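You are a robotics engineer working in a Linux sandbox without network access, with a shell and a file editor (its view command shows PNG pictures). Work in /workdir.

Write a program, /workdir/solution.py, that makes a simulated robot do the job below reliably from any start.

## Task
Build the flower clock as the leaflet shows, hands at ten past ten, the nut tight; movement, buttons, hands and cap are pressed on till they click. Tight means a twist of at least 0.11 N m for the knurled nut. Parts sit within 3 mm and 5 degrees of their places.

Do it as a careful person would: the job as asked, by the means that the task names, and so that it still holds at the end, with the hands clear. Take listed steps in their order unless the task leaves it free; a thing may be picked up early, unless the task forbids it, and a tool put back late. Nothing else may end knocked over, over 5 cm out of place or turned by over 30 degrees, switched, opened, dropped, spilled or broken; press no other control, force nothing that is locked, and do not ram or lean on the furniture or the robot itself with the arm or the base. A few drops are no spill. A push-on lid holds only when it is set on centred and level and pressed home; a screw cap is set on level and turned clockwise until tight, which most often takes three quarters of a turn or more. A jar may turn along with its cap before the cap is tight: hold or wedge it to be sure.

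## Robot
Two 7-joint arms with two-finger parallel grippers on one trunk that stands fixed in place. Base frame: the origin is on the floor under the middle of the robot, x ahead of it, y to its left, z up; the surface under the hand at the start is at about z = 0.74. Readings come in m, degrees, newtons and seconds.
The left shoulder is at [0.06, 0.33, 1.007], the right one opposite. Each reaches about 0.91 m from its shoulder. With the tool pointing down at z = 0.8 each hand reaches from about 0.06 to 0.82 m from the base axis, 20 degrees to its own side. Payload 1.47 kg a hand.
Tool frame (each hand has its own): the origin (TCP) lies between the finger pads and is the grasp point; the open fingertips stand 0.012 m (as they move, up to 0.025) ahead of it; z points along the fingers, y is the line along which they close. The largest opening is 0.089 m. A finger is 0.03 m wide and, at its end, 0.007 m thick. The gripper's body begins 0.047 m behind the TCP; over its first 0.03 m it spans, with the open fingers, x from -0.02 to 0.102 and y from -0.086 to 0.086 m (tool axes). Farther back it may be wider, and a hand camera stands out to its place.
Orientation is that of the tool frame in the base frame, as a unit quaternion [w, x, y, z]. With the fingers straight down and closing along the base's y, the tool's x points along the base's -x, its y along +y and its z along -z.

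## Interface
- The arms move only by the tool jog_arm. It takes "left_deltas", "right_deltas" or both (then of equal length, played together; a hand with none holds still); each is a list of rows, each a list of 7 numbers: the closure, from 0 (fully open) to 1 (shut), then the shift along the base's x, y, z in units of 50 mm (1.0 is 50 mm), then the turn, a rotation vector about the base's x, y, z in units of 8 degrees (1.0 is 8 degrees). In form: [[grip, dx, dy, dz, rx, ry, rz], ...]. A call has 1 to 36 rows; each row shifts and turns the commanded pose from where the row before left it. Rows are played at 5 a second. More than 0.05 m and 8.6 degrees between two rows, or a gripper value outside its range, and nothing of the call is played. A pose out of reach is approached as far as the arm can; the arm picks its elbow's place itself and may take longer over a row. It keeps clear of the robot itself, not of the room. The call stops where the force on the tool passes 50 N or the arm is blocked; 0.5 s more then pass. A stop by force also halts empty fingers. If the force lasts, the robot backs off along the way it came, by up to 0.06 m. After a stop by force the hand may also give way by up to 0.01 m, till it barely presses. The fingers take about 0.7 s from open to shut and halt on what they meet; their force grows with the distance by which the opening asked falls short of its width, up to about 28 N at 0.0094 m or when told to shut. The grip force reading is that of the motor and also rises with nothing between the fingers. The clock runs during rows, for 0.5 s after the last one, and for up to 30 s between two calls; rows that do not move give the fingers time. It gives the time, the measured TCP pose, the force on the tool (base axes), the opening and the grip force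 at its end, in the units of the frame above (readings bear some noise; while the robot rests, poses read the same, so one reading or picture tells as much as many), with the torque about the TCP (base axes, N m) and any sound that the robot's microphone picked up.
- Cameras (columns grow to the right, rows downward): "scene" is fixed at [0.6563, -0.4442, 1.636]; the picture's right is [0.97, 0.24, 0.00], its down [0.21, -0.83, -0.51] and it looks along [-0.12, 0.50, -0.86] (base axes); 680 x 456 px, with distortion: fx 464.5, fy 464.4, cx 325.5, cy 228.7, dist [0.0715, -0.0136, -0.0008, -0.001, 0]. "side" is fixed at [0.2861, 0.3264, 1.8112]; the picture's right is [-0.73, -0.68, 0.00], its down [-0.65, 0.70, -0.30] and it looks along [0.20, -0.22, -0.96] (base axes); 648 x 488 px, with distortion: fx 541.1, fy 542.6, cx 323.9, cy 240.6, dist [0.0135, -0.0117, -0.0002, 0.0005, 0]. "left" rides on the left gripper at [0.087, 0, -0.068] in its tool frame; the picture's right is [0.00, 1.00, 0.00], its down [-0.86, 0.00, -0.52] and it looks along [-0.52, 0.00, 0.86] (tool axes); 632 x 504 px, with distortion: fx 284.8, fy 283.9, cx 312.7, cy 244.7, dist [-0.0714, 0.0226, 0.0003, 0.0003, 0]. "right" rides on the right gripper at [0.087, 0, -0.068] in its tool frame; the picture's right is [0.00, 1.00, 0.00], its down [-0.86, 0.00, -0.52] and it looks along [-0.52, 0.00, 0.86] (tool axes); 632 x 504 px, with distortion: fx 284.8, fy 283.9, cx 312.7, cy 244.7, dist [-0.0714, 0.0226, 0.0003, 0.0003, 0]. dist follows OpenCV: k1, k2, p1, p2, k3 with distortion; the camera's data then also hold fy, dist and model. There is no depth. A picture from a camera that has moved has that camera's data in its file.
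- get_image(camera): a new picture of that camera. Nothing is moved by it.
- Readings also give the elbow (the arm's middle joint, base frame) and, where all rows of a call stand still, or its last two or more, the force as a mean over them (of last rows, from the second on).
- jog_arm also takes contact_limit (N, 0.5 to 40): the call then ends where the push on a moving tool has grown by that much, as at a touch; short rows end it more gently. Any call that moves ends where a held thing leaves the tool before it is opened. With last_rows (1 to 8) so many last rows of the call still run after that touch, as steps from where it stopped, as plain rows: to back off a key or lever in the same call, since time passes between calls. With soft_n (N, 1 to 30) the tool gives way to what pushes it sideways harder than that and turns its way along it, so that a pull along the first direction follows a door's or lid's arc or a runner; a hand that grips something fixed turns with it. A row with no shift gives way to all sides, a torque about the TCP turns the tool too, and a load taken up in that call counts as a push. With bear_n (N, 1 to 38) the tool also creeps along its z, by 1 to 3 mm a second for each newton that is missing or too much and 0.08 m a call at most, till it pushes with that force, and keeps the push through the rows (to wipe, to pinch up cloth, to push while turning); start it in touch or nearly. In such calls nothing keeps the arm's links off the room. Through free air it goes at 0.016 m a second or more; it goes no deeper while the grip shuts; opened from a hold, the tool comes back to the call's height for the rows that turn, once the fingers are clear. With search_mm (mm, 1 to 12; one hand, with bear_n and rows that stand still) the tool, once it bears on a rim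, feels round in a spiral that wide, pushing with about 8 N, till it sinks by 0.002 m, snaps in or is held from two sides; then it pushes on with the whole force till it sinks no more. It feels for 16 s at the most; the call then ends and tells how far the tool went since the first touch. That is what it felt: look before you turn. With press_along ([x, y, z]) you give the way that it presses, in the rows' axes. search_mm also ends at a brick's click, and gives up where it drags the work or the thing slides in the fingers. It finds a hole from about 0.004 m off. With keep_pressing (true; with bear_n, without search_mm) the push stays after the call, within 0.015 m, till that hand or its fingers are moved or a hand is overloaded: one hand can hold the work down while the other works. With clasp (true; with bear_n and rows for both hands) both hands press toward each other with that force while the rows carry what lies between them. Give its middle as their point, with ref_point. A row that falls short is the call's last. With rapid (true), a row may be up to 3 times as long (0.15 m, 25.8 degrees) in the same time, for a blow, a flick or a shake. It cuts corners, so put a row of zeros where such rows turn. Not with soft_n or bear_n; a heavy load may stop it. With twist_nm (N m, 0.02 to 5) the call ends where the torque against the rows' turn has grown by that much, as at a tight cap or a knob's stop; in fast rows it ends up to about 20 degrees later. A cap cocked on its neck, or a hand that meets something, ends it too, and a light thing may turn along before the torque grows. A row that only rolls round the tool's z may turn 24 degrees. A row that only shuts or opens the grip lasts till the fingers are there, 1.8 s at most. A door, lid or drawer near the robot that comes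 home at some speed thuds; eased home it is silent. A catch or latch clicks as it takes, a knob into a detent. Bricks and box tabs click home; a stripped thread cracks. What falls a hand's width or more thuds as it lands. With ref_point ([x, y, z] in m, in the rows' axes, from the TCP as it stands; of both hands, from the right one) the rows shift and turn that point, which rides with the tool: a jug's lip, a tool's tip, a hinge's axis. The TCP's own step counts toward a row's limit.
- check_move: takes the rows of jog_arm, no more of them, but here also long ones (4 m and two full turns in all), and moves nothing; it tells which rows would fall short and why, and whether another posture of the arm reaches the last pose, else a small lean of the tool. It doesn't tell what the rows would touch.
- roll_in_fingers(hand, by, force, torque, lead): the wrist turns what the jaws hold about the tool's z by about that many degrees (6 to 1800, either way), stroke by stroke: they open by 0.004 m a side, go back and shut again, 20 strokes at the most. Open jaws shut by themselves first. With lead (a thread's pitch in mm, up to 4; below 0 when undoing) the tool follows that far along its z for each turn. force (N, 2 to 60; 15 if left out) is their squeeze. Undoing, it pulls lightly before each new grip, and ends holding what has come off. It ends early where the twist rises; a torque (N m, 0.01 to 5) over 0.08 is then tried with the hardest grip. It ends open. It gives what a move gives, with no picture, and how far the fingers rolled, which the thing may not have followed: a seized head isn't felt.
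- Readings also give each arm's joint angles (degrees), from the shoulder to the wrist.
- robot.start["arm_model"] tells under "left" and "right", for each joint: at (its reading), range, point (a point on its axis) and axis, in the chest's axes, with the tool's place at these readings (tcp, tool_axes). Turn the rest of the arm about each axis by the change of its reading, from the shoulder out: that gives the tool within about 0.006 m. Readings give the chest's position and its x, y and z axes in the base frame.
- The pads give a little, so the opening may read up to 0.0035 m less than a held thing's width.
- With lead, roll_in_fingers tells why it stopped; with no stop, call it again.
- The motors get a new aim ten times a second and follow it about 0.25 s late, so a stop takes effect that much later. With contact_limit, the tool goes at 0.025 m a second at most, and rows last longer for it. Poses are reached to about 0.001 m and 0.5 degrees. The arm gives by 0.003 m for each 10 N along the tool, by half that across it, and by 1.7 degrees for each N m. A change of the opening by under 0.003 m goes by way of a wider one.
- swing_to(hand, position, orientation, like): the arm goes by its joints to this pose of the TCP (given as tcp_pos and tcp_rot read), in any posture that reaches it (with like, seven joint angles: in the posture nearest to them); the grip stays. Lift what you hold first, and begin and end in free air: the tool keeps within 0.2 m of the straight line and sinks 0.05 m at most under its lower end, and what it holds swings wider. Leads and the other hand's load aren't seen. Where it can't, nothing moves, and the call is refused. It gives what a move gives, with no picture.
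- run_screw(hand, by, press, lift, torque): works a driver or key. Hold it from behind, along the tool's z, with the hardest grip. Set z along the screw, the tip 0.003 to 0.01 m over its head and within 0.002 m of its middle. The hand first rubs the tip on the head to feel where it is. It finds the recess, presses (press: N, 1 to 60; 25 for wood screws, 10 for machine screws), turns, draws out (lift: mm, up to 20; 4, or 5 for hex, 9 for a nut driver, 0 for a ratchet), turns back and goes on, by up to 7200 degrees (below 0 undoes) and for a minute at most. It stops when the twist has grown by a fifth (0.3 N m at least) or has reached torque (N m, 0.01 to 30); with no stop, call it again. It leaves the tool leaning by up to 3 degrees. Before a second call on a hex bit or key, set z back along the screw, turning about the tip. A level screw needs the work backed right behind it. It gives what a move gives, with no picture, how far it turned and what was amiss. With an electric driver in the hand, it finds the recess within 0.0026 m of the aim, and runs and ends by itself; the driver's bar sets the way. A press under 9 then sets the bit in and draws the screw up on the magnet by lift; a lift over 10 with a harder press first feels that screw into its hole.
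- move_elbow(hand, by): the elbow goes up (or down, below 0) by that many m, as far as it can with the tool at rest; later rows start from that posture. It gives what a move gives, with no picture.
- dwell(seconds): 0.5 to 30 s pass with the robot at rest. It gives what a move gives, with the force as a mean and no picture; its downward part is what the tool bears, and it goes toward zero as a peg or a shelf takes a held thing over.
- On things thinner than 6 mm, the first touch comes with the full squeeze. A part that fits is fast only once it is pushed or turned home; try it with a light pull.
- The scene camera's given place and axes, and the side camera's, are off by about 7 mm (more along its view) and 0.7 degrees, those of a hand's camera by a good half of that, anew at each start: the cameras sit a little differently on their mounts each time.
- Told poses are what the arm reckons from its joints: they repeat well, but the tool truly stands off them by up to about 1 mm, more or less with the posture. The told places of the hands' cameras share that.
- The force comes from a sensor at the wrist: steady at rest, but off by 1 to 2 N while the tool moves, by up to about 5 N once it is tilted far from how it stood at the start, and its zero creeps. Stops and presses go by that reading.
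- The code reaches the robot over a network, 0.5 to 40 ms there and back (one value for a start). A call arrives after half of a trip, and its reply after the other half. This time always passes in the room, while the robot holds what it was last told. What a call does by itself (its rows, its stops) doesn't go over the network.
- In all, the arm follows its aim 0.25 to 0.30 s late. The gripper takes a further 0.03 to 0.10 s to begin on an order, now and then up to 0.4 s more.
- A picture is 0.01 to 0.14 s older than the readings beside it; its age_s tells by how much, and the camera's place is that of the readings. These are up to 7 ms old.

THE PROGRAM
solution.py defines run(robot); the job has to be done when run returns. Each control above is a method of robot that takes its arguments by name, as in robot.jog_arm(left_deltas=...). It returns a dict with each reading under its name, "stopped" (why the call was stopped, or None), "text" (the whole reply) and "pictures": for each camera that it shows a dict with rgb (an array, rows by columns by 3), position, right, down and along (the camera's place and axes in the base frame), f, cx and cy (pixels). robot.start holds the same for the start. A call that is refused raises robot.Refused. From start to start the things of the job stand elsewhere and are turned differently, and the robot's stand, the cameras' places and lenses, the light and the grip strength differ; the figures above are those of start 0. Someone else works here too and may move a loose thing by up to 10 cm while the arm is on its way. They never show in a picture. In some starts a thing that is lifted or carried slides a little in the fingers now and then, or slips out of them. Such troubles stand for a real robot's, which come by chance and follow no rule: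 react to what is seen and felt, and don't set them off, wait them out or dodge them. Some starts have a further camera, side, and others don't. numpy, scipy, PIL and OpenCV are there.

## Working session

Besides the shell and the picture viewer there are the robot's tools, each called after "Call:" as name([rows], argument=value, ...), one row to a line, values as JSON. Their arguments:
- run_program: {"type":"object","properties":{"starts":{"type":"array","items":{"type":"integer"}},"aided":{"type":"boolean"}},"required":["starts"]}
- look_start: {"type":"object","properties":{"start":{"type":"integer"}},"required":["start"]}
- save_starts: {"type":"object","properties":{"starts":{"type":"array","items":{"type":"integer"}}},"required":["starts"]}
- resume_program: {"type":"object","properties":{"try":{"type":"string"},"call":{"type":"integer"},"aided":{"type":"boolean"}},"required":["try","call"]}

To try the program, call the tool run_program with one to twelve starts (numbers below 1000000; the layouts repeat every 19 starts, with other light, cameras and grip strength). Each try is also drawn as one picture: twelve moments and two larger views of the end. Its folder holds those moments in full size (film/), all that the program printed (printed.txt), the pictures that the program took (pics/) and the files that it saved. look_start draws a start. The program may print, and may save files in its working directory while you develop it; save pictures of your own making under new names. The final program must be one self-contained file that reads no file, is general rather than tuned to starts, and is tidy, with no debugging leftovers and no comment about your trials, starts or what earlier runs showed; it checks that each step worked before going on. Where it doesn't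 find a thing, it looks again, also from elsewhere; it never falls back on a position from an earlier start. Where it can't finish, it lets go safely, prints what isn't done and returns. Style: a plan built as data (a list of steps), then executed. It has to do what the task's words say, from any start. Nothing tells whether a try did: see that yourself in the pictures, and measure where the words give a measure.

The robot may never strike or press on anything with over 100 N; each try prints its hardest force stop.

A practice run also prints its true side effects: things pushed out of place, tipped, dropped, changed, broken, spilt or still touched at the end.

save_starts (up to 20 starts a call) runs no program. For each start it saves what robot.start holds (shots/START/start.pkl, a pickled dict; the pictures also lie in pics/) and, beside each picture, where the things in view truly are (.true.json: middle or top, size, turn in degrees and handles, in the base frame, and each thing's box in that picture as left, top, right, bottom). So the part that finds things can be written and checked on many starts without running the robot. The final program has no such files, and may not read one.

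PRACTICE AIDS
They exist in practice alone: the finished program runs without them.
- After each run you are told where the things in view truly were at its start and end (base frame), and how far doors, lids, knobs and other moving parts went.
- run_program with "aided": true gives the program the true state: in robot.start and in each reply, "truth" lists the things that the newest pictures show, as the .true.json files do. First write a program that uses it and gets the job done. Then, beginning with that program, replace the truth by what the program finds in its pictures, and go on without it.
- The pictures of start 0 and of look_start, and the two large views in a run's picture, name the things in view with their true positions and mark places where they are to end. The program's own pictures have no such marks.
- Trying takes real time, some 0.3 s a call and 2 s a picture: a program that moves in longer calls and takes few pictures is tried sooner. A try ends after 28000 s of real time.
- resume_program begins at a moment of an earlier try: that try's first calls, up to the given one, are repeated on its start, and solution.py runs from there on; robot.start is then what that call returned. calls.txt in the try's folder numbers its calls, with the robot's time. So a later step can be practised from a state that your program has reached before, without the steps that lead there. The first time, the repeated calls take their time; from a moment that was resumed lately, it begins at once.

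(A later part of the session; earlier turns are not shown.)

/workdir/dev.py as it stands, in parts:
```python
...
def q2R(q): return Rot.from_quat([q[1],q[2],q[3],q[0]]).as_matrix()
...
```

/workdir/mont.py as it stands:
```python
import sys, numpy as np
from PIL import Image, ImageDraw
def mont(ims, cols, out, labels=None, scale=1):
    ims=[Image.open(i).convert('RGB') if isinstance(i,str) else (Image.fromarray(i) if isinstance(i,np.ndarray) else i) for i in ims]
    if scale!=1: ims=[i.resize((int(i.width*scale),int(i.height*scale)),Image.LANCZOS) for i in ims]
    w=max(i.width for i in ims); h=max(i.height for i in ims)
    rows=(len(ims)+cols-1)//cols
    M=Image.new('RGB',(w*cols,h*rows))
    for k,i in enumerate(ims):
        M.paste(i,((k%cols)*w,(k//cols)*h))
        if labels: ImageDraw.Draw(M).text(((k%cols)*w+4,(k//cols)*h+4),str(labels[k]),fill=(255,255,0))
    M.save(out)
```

View /workdir/v/a.png

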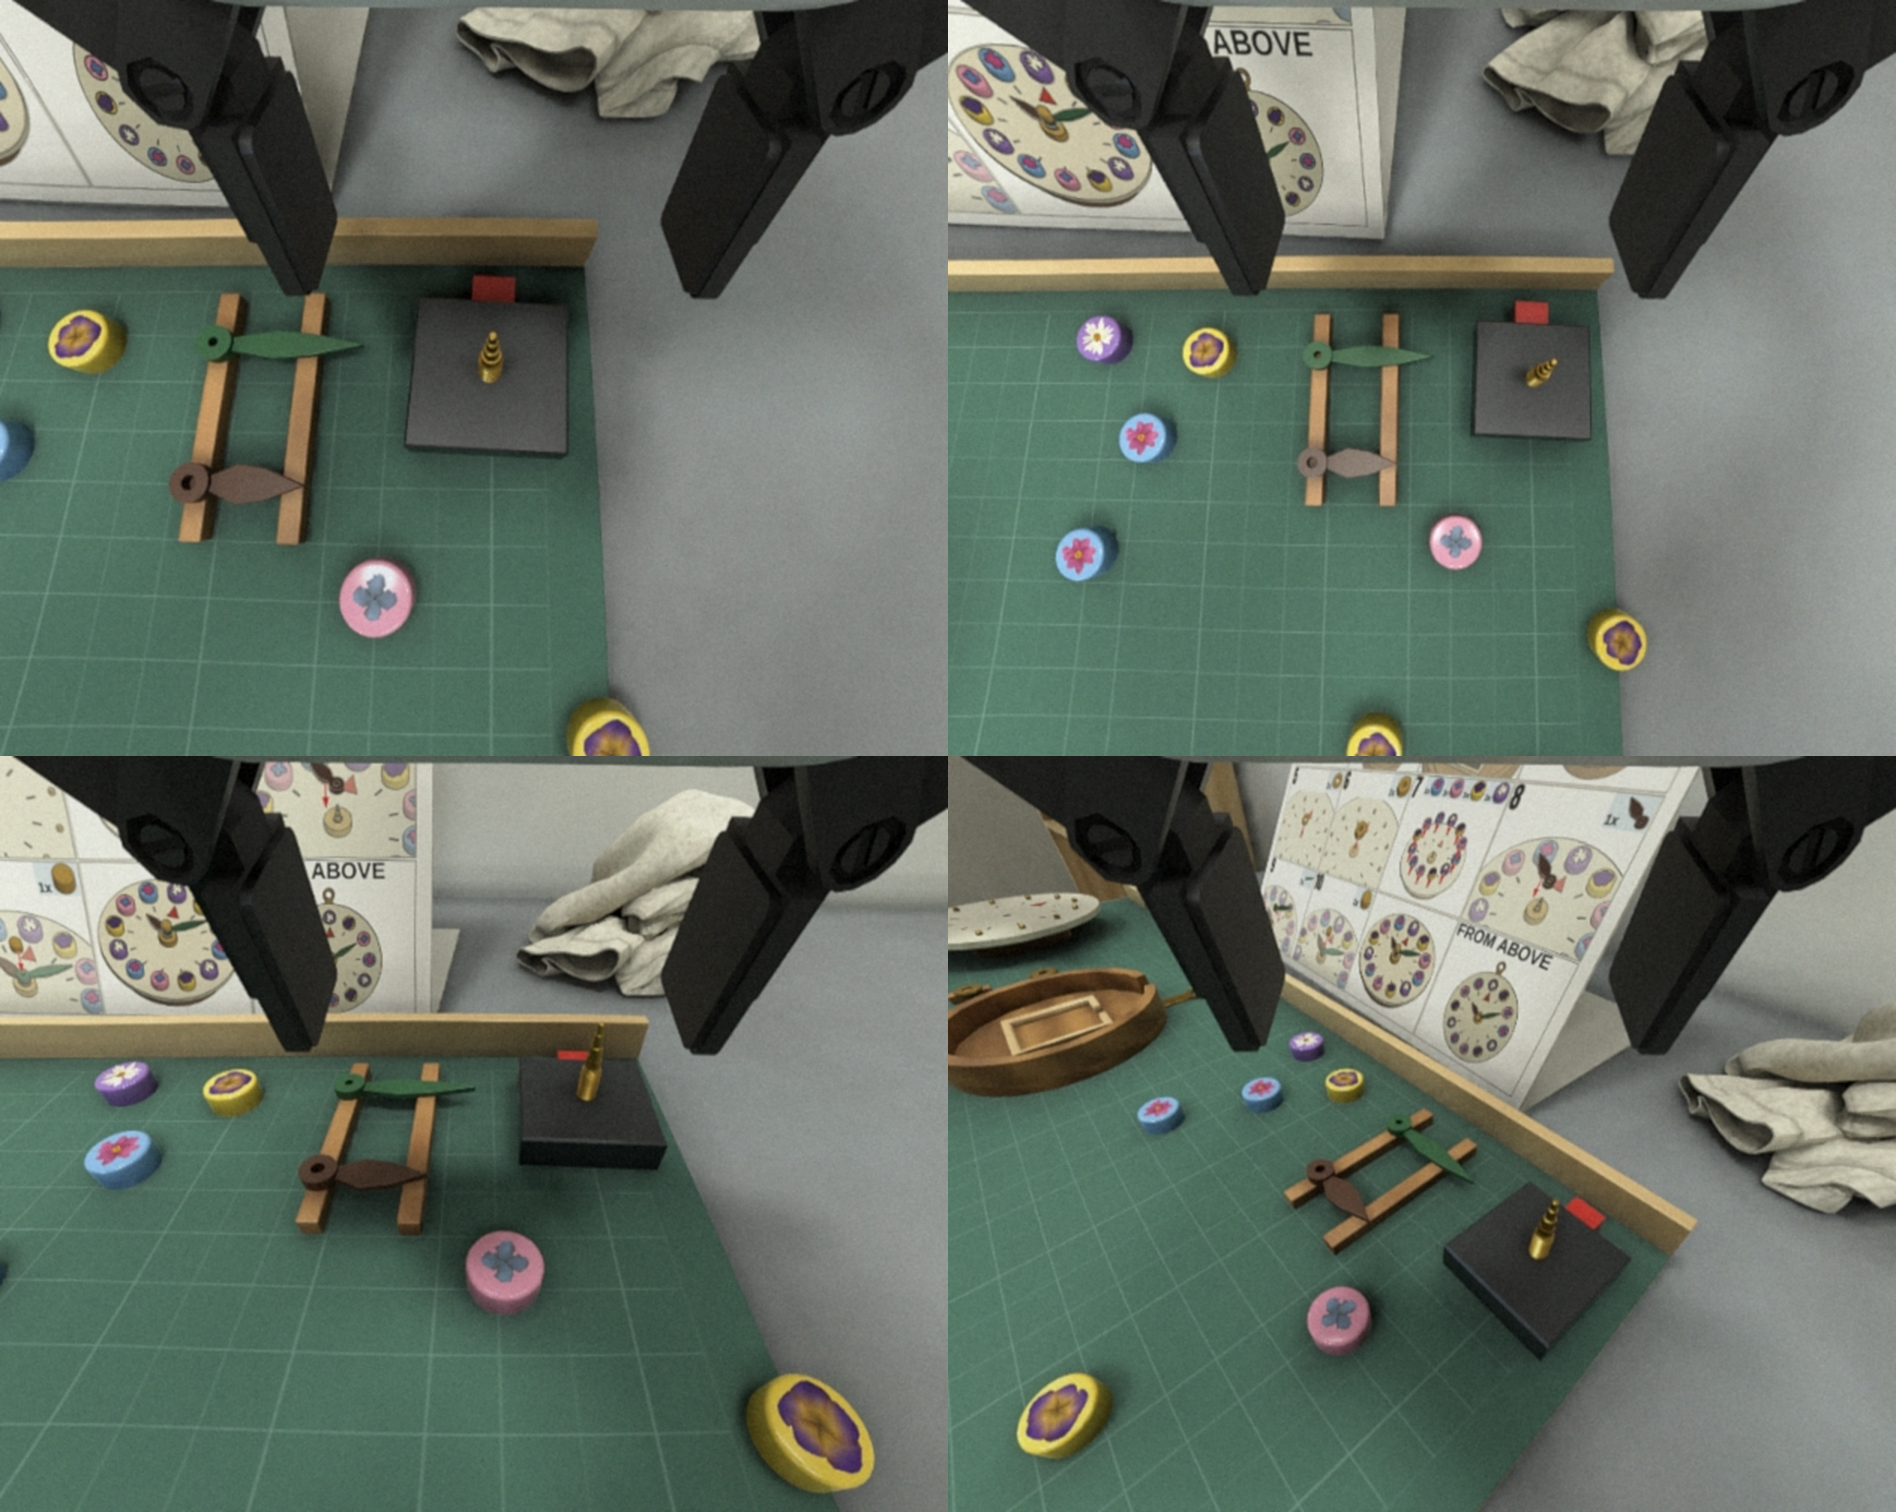

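View /workdir/v/b.png

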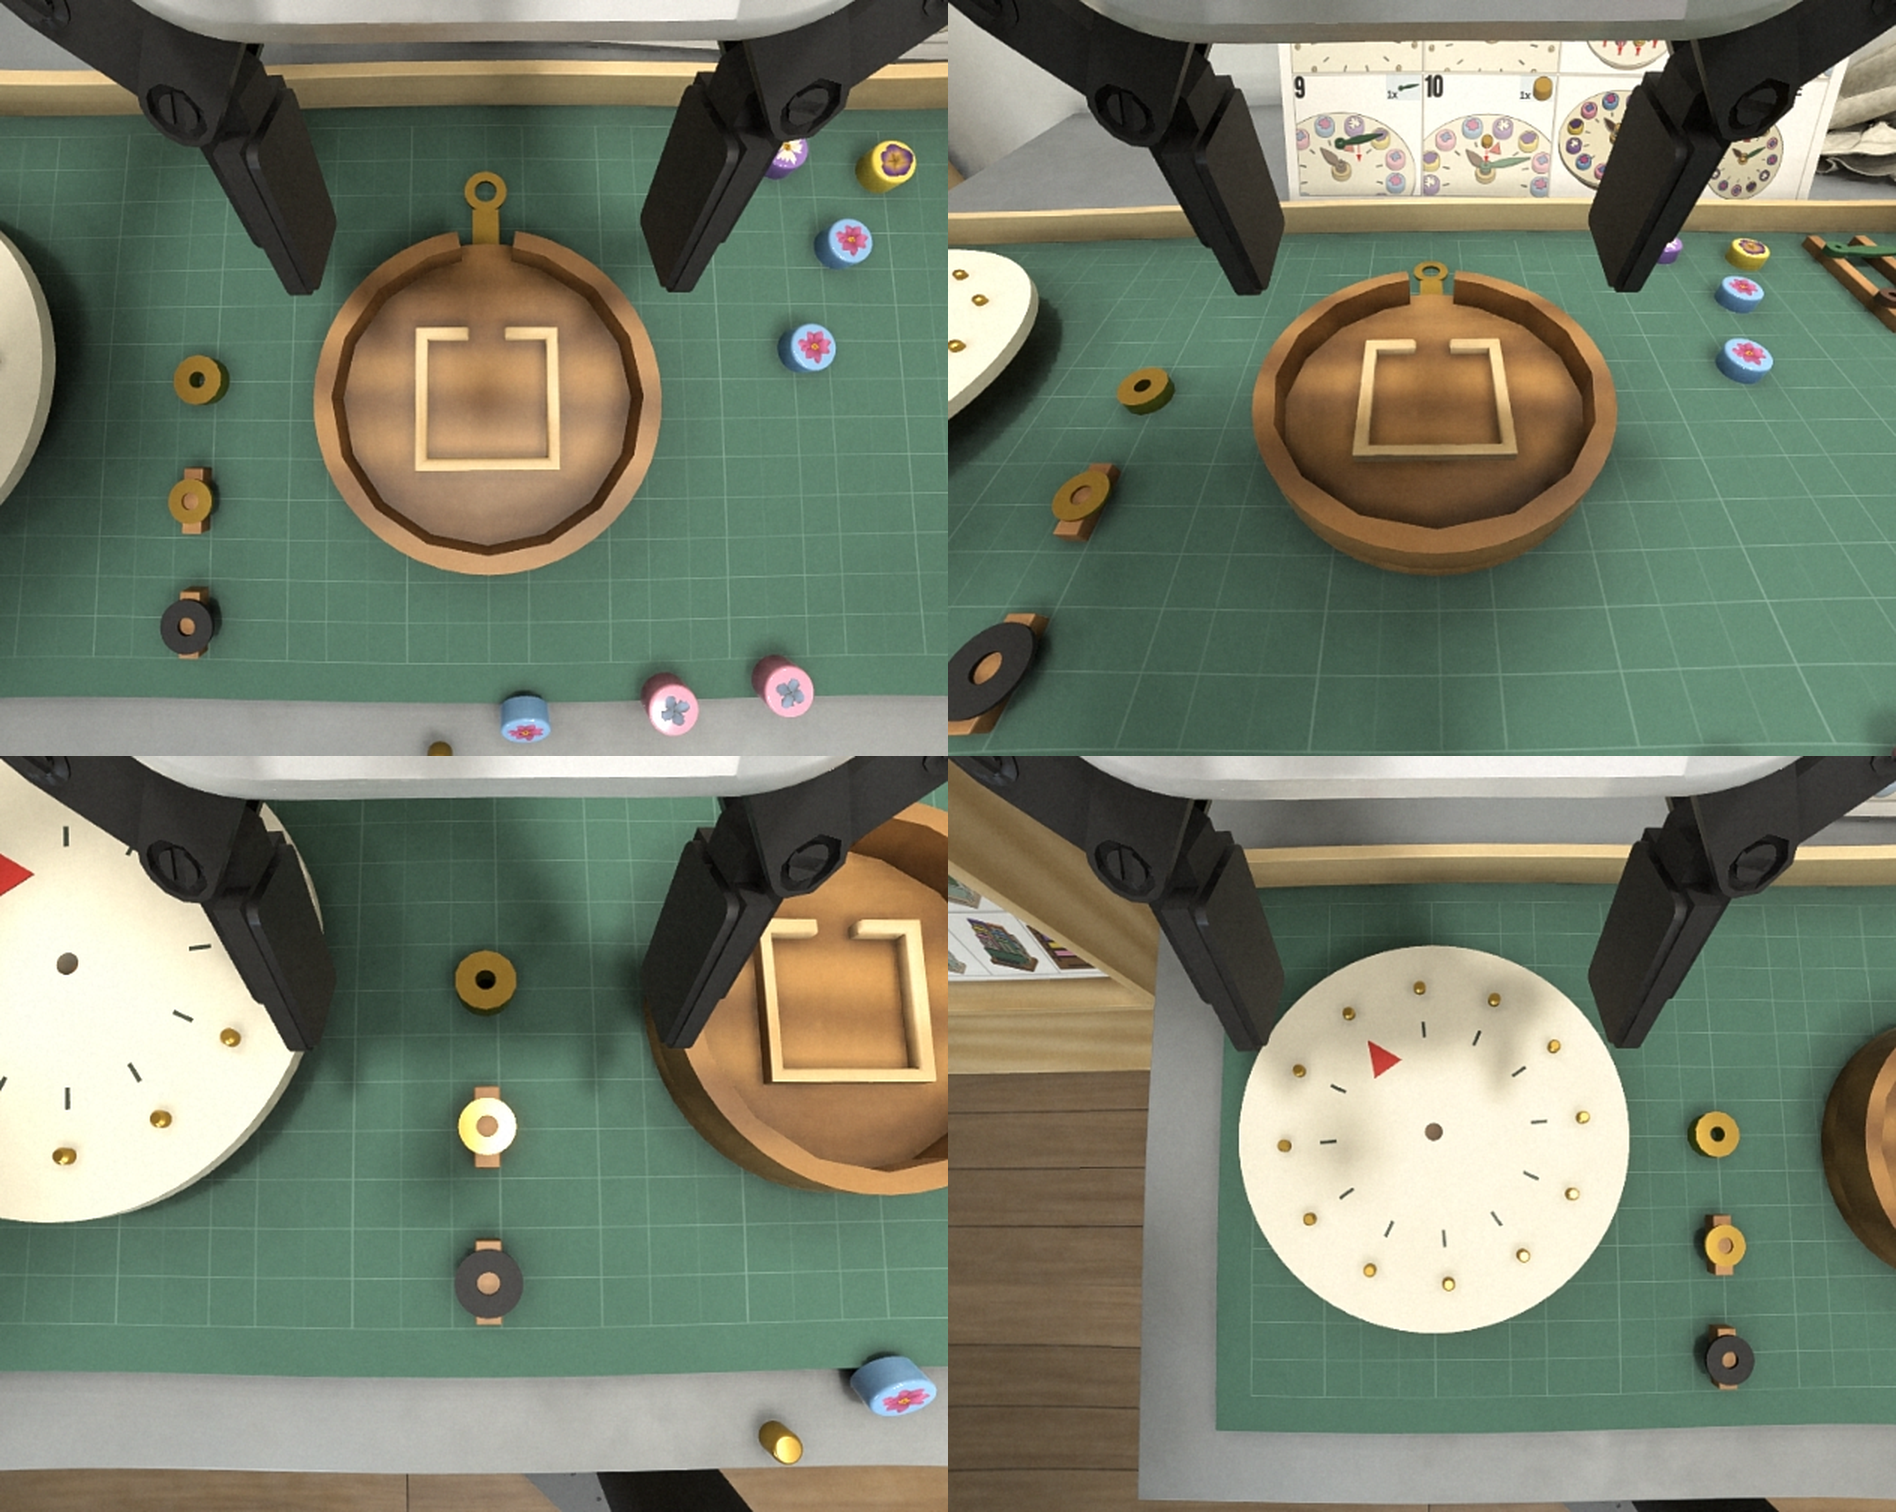

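View /workdir/v/c.png

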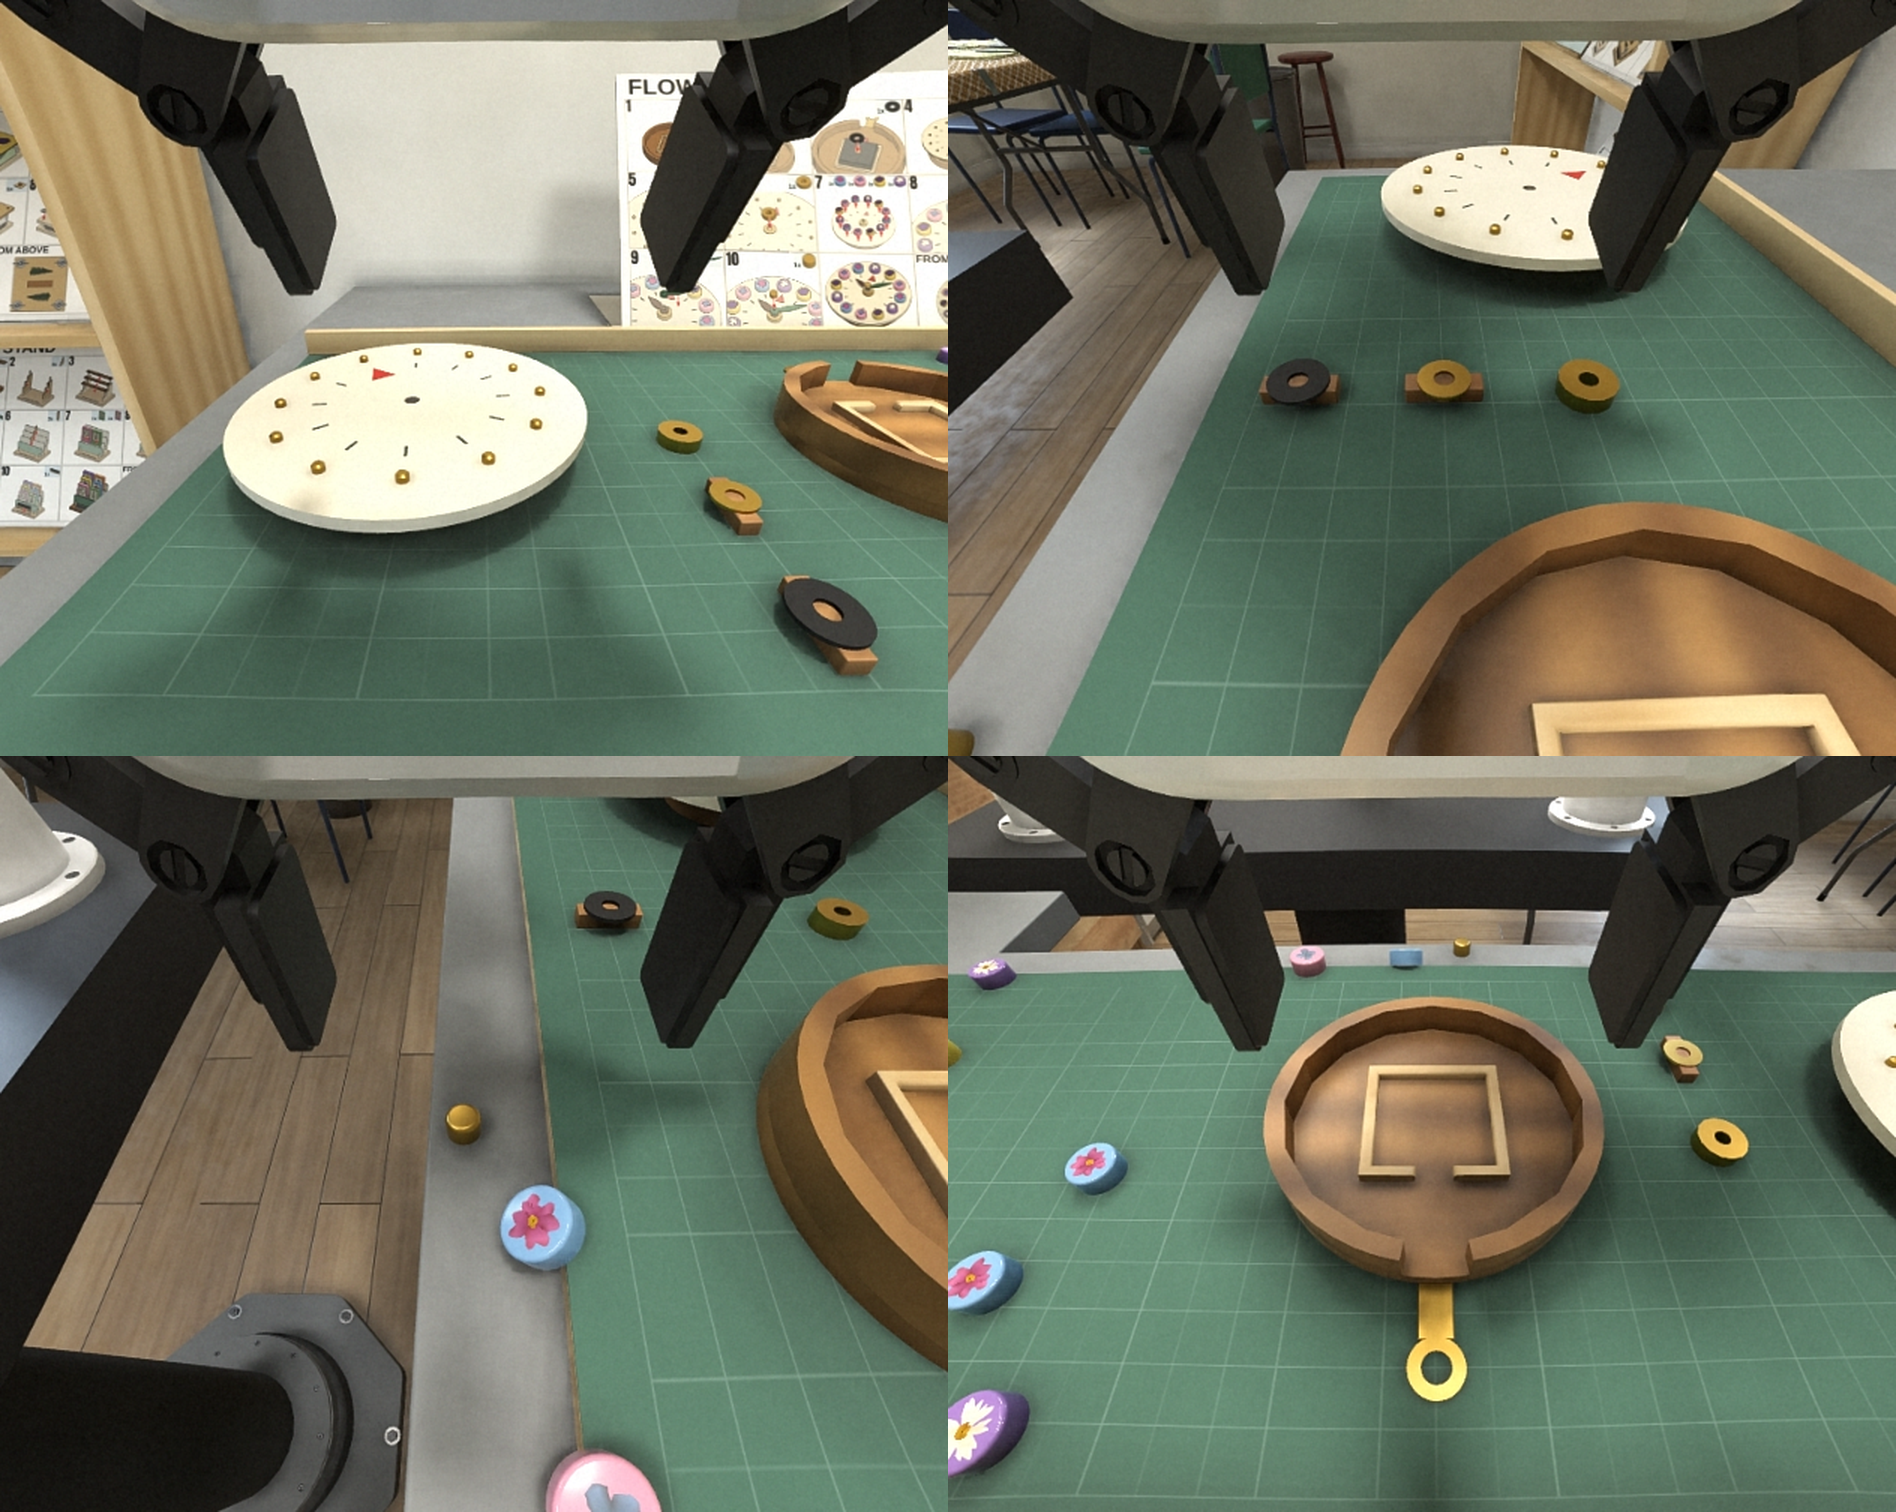

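```bash
cd /workdir; python3 -c "
import pickle,numpy as np
from dev import *
np.set_printoptions(precision=4,suppress=True,linewidth=200)
for i in range(19):
    s=pickle.load(open(f'shots/{i}/start.pkl','rb'))
    for h in ('left','right'):
        c=s['pictures'][h]; R=q2R(s[h+'_tcp_rot']); p=np.array(s[h+'_tcp_pos'])
        print(i,h[0],R.T@(c['position']-p),R.T@c['along'],R.T@c['right'],c['f'],c['rgb'].shape[:2],c['dist'][:2],s[h+'_joint angles'])
" | head -24; python3 - <<'E'
import sys; sys.path.insert(0,'/workdir')
import json,re,numpy as np
from dev import *
np.set_printoptions(precision=4,suppress=True,linewidth=200)
import glob
f=[x for x in sorted(glob.glob('/workdir/runs/003_start0/pics/*.json')) if '000_' not in x]
L=[l for l in open('/workdir/runs/003_start0/printed.txt') if ' pos ' in l]
for x,l in zip(f,L):
    c=json.load(open(x)); p=np.array(eval(re.search(r'pos (\[.*?\])',l).group(1))); R=q2R(eval(re.search(r'rot (\[.*?\])',l).group(1)))
    print(x[-14:],R.T@(c['position']-p),R.T@c['along'],R.T@c['right'])
E
```

```text
0 l [ 0.085  -0.0004 -0.0681] [-0.5175  0.0002  0.8557] [-0.002   1.     -0.0015] 284.8 (504, 632) [-0.0714  0.0226] [111.2, -48.6, -83.4, 100.7, -48.3, 87.7, -146.2]
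0 r [ 0.0882 -0.0002 -0.0684] [-0.517   0.0009  0.856 ] [-0.0017  1.     -0.0022] 284.8 (504, 632) [-0.0714  0.0226] [49.5, -18.2, -12.1, 116.9, -3.8, 80.9, -141.4]
1 l [ 0.0855 -0.0009 -0.0679] [-0.5166  0.0003  0.8562] [ 0.0001  1.     -0.0002] 284.8 (504, 632) [-0.0714  0.0226] [43.6, -17.0, -6.7, 116.8, -2.0, 80.2, -142.5]
1 r [ 0.0875  0.0003 -0.0685] [-0.5173 -0.0005  0.8558] [0.     1.     0.0006] 284.8 (504, 632) [-0.0714  0.0226] [82.2, -28.1, -47.1, 114.8, -20.3, 85.5, -139.6]
2 l [ 0.0853  0.0005 -0.068 ] [-0.5187 -0.0007  0.855 ] [0.0008 1.     0.0013] 284.8 (504, 632) [-0.0714  0.0226] [69.5, -21.0, -44.5, 117.4, -15.1, 78.3, -150.1]
2 r [ 0.0872 -0.0011 -0.0685] [-0.518  -0.0004  0.8554] [0.0005 1.     0.0008] 284.8 (504, 632) [-0.0714  0.0226] [82.3, -25.0, -49.4, 120.2, -19.2, 77.4, -139.9]
3 l [ 0.0852  0.0009 -0.0681] [-0.5169  0.      0.8561] [-0.0002  1.     -0.0001] 284.8 (504, 632) [-0.0714  0.0226] [38.7, -16.7, -14.9, 125.6, -4.5, 70.6, -154.0]
3 r [ 0.0866 -0.0013 -0.0684] [-0.5168 -0.0001  0.8561] [-0.0001  1.      0.    ] 284.8 (504, 632) [-0.0714  0.0226] [-58.3, 38.3, 86.9, 99.1, -38.7, 81.0, -145.1]
4 l [ 0.0863 -0.0016 -0.0681] [-0.5178  0.0005  0.8556] [ 0.0002  1.     -0.0004] 284.8 (504, 632) [-0.0714  0.0226] [38.3, -20.5, -15.9, 124.9, -5.7, 75.0, -155.1]
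4 r [ 0.0875  0.0011 -0.0684] [-0.5171 -0.0011  0.856 ] [-0.0004  1.      0.001 ] 284.8 (504, 632) [-0.0714  0.0226] [80.0, -32.4, -46.6, 120.9, -23.0, 83.2, -139.0]
5 l [ 0.0855  0.0008 -0.068 ] [-0.5178 -0.      0.8555] [-0.0008  1.     -0.0004] 284.8 (504, 632) [-0.0714  0.0226] [38.8, -18.5, -15.4, 123.8, -5.0, 74.1, -154.4]
5 r [ 0.0872 -0.0013 -0.0683] [-0.518  -0.0005  0.8554] [-0.0007  1.      0.0003] 284.8 (504, 632) [-0.0714  0.0226] [81.9, -29.2, -47.6, 118.0, -21.3, 83.2, -139.1]
6 l [ 0.0875  0.0013 -0.0674] [-0.5177  0.0011  0.8556] [-0.0002  1.     -0.0014] 284.8 (504, 632) [-0.0714  0.0226] [37.7, -22.2, -16.1, 125.8, -6.3, 75.7, -155.7]
6 r [ 0.0859 -0.0006 -0.0685] [-0.5166  0.0013  0.8562] [-0.0003  1.     -0.0018] 284.8 (504, 632) [-0.0714  0.0226] [85.3, -23.5, -50.5, 115.5, -18.3, 80.4, -139.6]
7 l [ 0.0875  0.0012 -0.0679] [-0.5197  0.0016  0.8543] [ 0.0018  1.     -0.0007] 284.8 (504, 632) [-0.0714  0.0226] [40.1, -9.6, -12.6, 121.7, -2.3, 67.6, -151.6]
7 r [ 0.0853 -0.0002 -0.0685] [-0.5181  0.0028  0.8553] [ 0.0015  1.     -0.0024] 284.8 (504, 632) [-0.0714  0.0226] [72.9, -46.6, -38.8, 122.3, -27.4, 96.4, -139.4]
8 l [ 0.0864  0.0012 -0.0679] [-0.5173  0.0012  0.8558] [ 0.0011  1.     -0.0006] 284.8 (504, 632) [-0.0714  0.0226] [66.0, -19.8, -42.7, 113.7, -13.4, 81.5, -152.9]
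8 r [ 0.0862 -0.0013 -0.0681] [-0.5165  0.0002  0.8562] [0.0019 1.     0.0008] 284.8 (504, 632) [-0.0714  0.0226] [67.5, -11.5, -38.0, 121.5, -7.4, 67.9, -147.0]
9 l [ 0.0868 -0.0012 -0.068 ] [-0.5176  0.0006  0.8556] [ 0.0004  1.     -0.0004] 284.8 (504, 632) [-0.0714  0.0226] [-79.2, -11.8, 59.7, 104.9, 10.3, 81.3, 158.4]
9 r [ 0.0872  0.0011 -0.0687] [-0.517   0.0005  0.8559] [-0.0003  1.     -0.0006] 284.8 (504, 632) [-0.0714  0.0226] [37.4, -11.6, 1.4, 113.9, 0.3, 77.7, -141.3]
10 l [ 0.0877  0.0003 -0.0684] [-0.5167  0.0016  0.8561] [ 0.0012  1.     -0.0012] 284.8 (504, 632) [-0.0714  0.0226] [56.0, -33.0, -38.1, 128.0, -20.0, 79.6, -153.7]
10 r [ 0.0854  0.0001 -0.0686] [-0.5158  0.002   0.8567] [ 0.0018  1.     -0.0012] 284.8 (504, 632) [-0.0714  0.0226] [45.8, -15.3, -7.7, 113.2, -2.2, 82.0, -141.2]
11 l [ 0.0872 -0.0001 -0.068 ] [-0.517  -0.0018  0.856 ] [-0.0002  1.      0.002 ] 284.8 (504, 632) [-0.0714  0.0226] [75.4, -43.0, -42.9, 126.0, -27.7, 88.5, -138.1]
11 r [ 0.0858  0.0006 -0.0681] [-0.5173 -0.0005  0.8559] [0.0009 1.     0.0012] 284.8 (504, 632) [-0.0714  0.0226] [-50.7, -15.7, 12.7, 118.1, 3.5, 77.3, 140.7]
005_right.json [ 0.0875 -0.0002 -0.068 ] [-0.5163  0.0023  0.8564] [ 0.0003  1.     -0.0025]
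009_right.json [ 0.0876 -0.0001 -0.0678] [-0.516   0.0012  0.8566] [-0.0006  1.     -0.0019]
014_right.json [ 0.0875 -0.0001 -0.0685] [-0.5175 -0.0005  0.8557] [-0.0021  1.     -0.0006]
018_right.json [ 0.0872  0.0009 -0.0686] [-0.5173  0.0006  0.8558] [-0.0008  1.     -0.0012]
023_right.json [ 0.0871  0.0008 -0.0685] [-0.5174  0.0006  0.8557] [-0.0009  1.     -0.0012]
/029_left.json [ 0.0853 -0.0009 -0.0684] [-0.5164  0.0027  0.8563] [ 0.0004  1.     -0.0029]
/033_left.json [ 0.0855 -0.0007 -0.0678] [-0.5171  0.0013  0.856 ] [-0.0012  1.     -0.0023]
/038_left.json [ 0.0856 -0.0006 -0.0687] [-0.5158  0.0012  0.8567] [ 0.0002  1.     -0.0013]
/042_left.json [ 0.0854 -0.001  -0.0686] [-0.516   0.0029  0.8566] [ 0.0001  1.     -0.0033]
/047_left.json [ 0.0853 -0.0008 -0.0672] [-0.518   0.0009  0.8554] [-0.0009  1.     -0.0014]
/052_left.json [ 0.0871 -0.0009 -0.0683] [-0.5186 -0.003   0.8551] [-0.0034  1.      0.0016]
/056_left.json [ 0.0874 -0.0011 -0.068 ] [-0.5195 -0.0006  0.8545] [-0.0012  1.     -0.0001]
/061_left.json [ 0.0876  0.0007 -0.0682] [-0.5173 -0.0032  0.8558] [-0.0018  1.      0.0026]
```

```bash
cd /workdir; python3 -c "
from mont import *
P='runs/003_start0/pics/'
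def crop(f,x,y,r,k=6):
    im=Image.open(P+f+'.png').rotate(180)
    x/=1.5;y/=1.5
    return im.crop((int(x-r),int(y-r),int(x+r),int(y+r))).resize((480,480),Image.BICUBIC)
ims=[crop('014_right',590,320,40),crop('014_right',350,420,50),crop('014_right',400,330,55),crop('014_right',505,515,36),
crop('047_left',400,480,30),crop('052_left',580,220,40),crop('056_left',463,368,24),crop('056_left',543,470,40),
crop('047_left',830,620,45),crop('052_left',640,385,30),crop('056_left',290,230,60),crop('056_left',720,50,60)]
mont(ims,4,'v/a.png')
"
```

```text
(no output)
```

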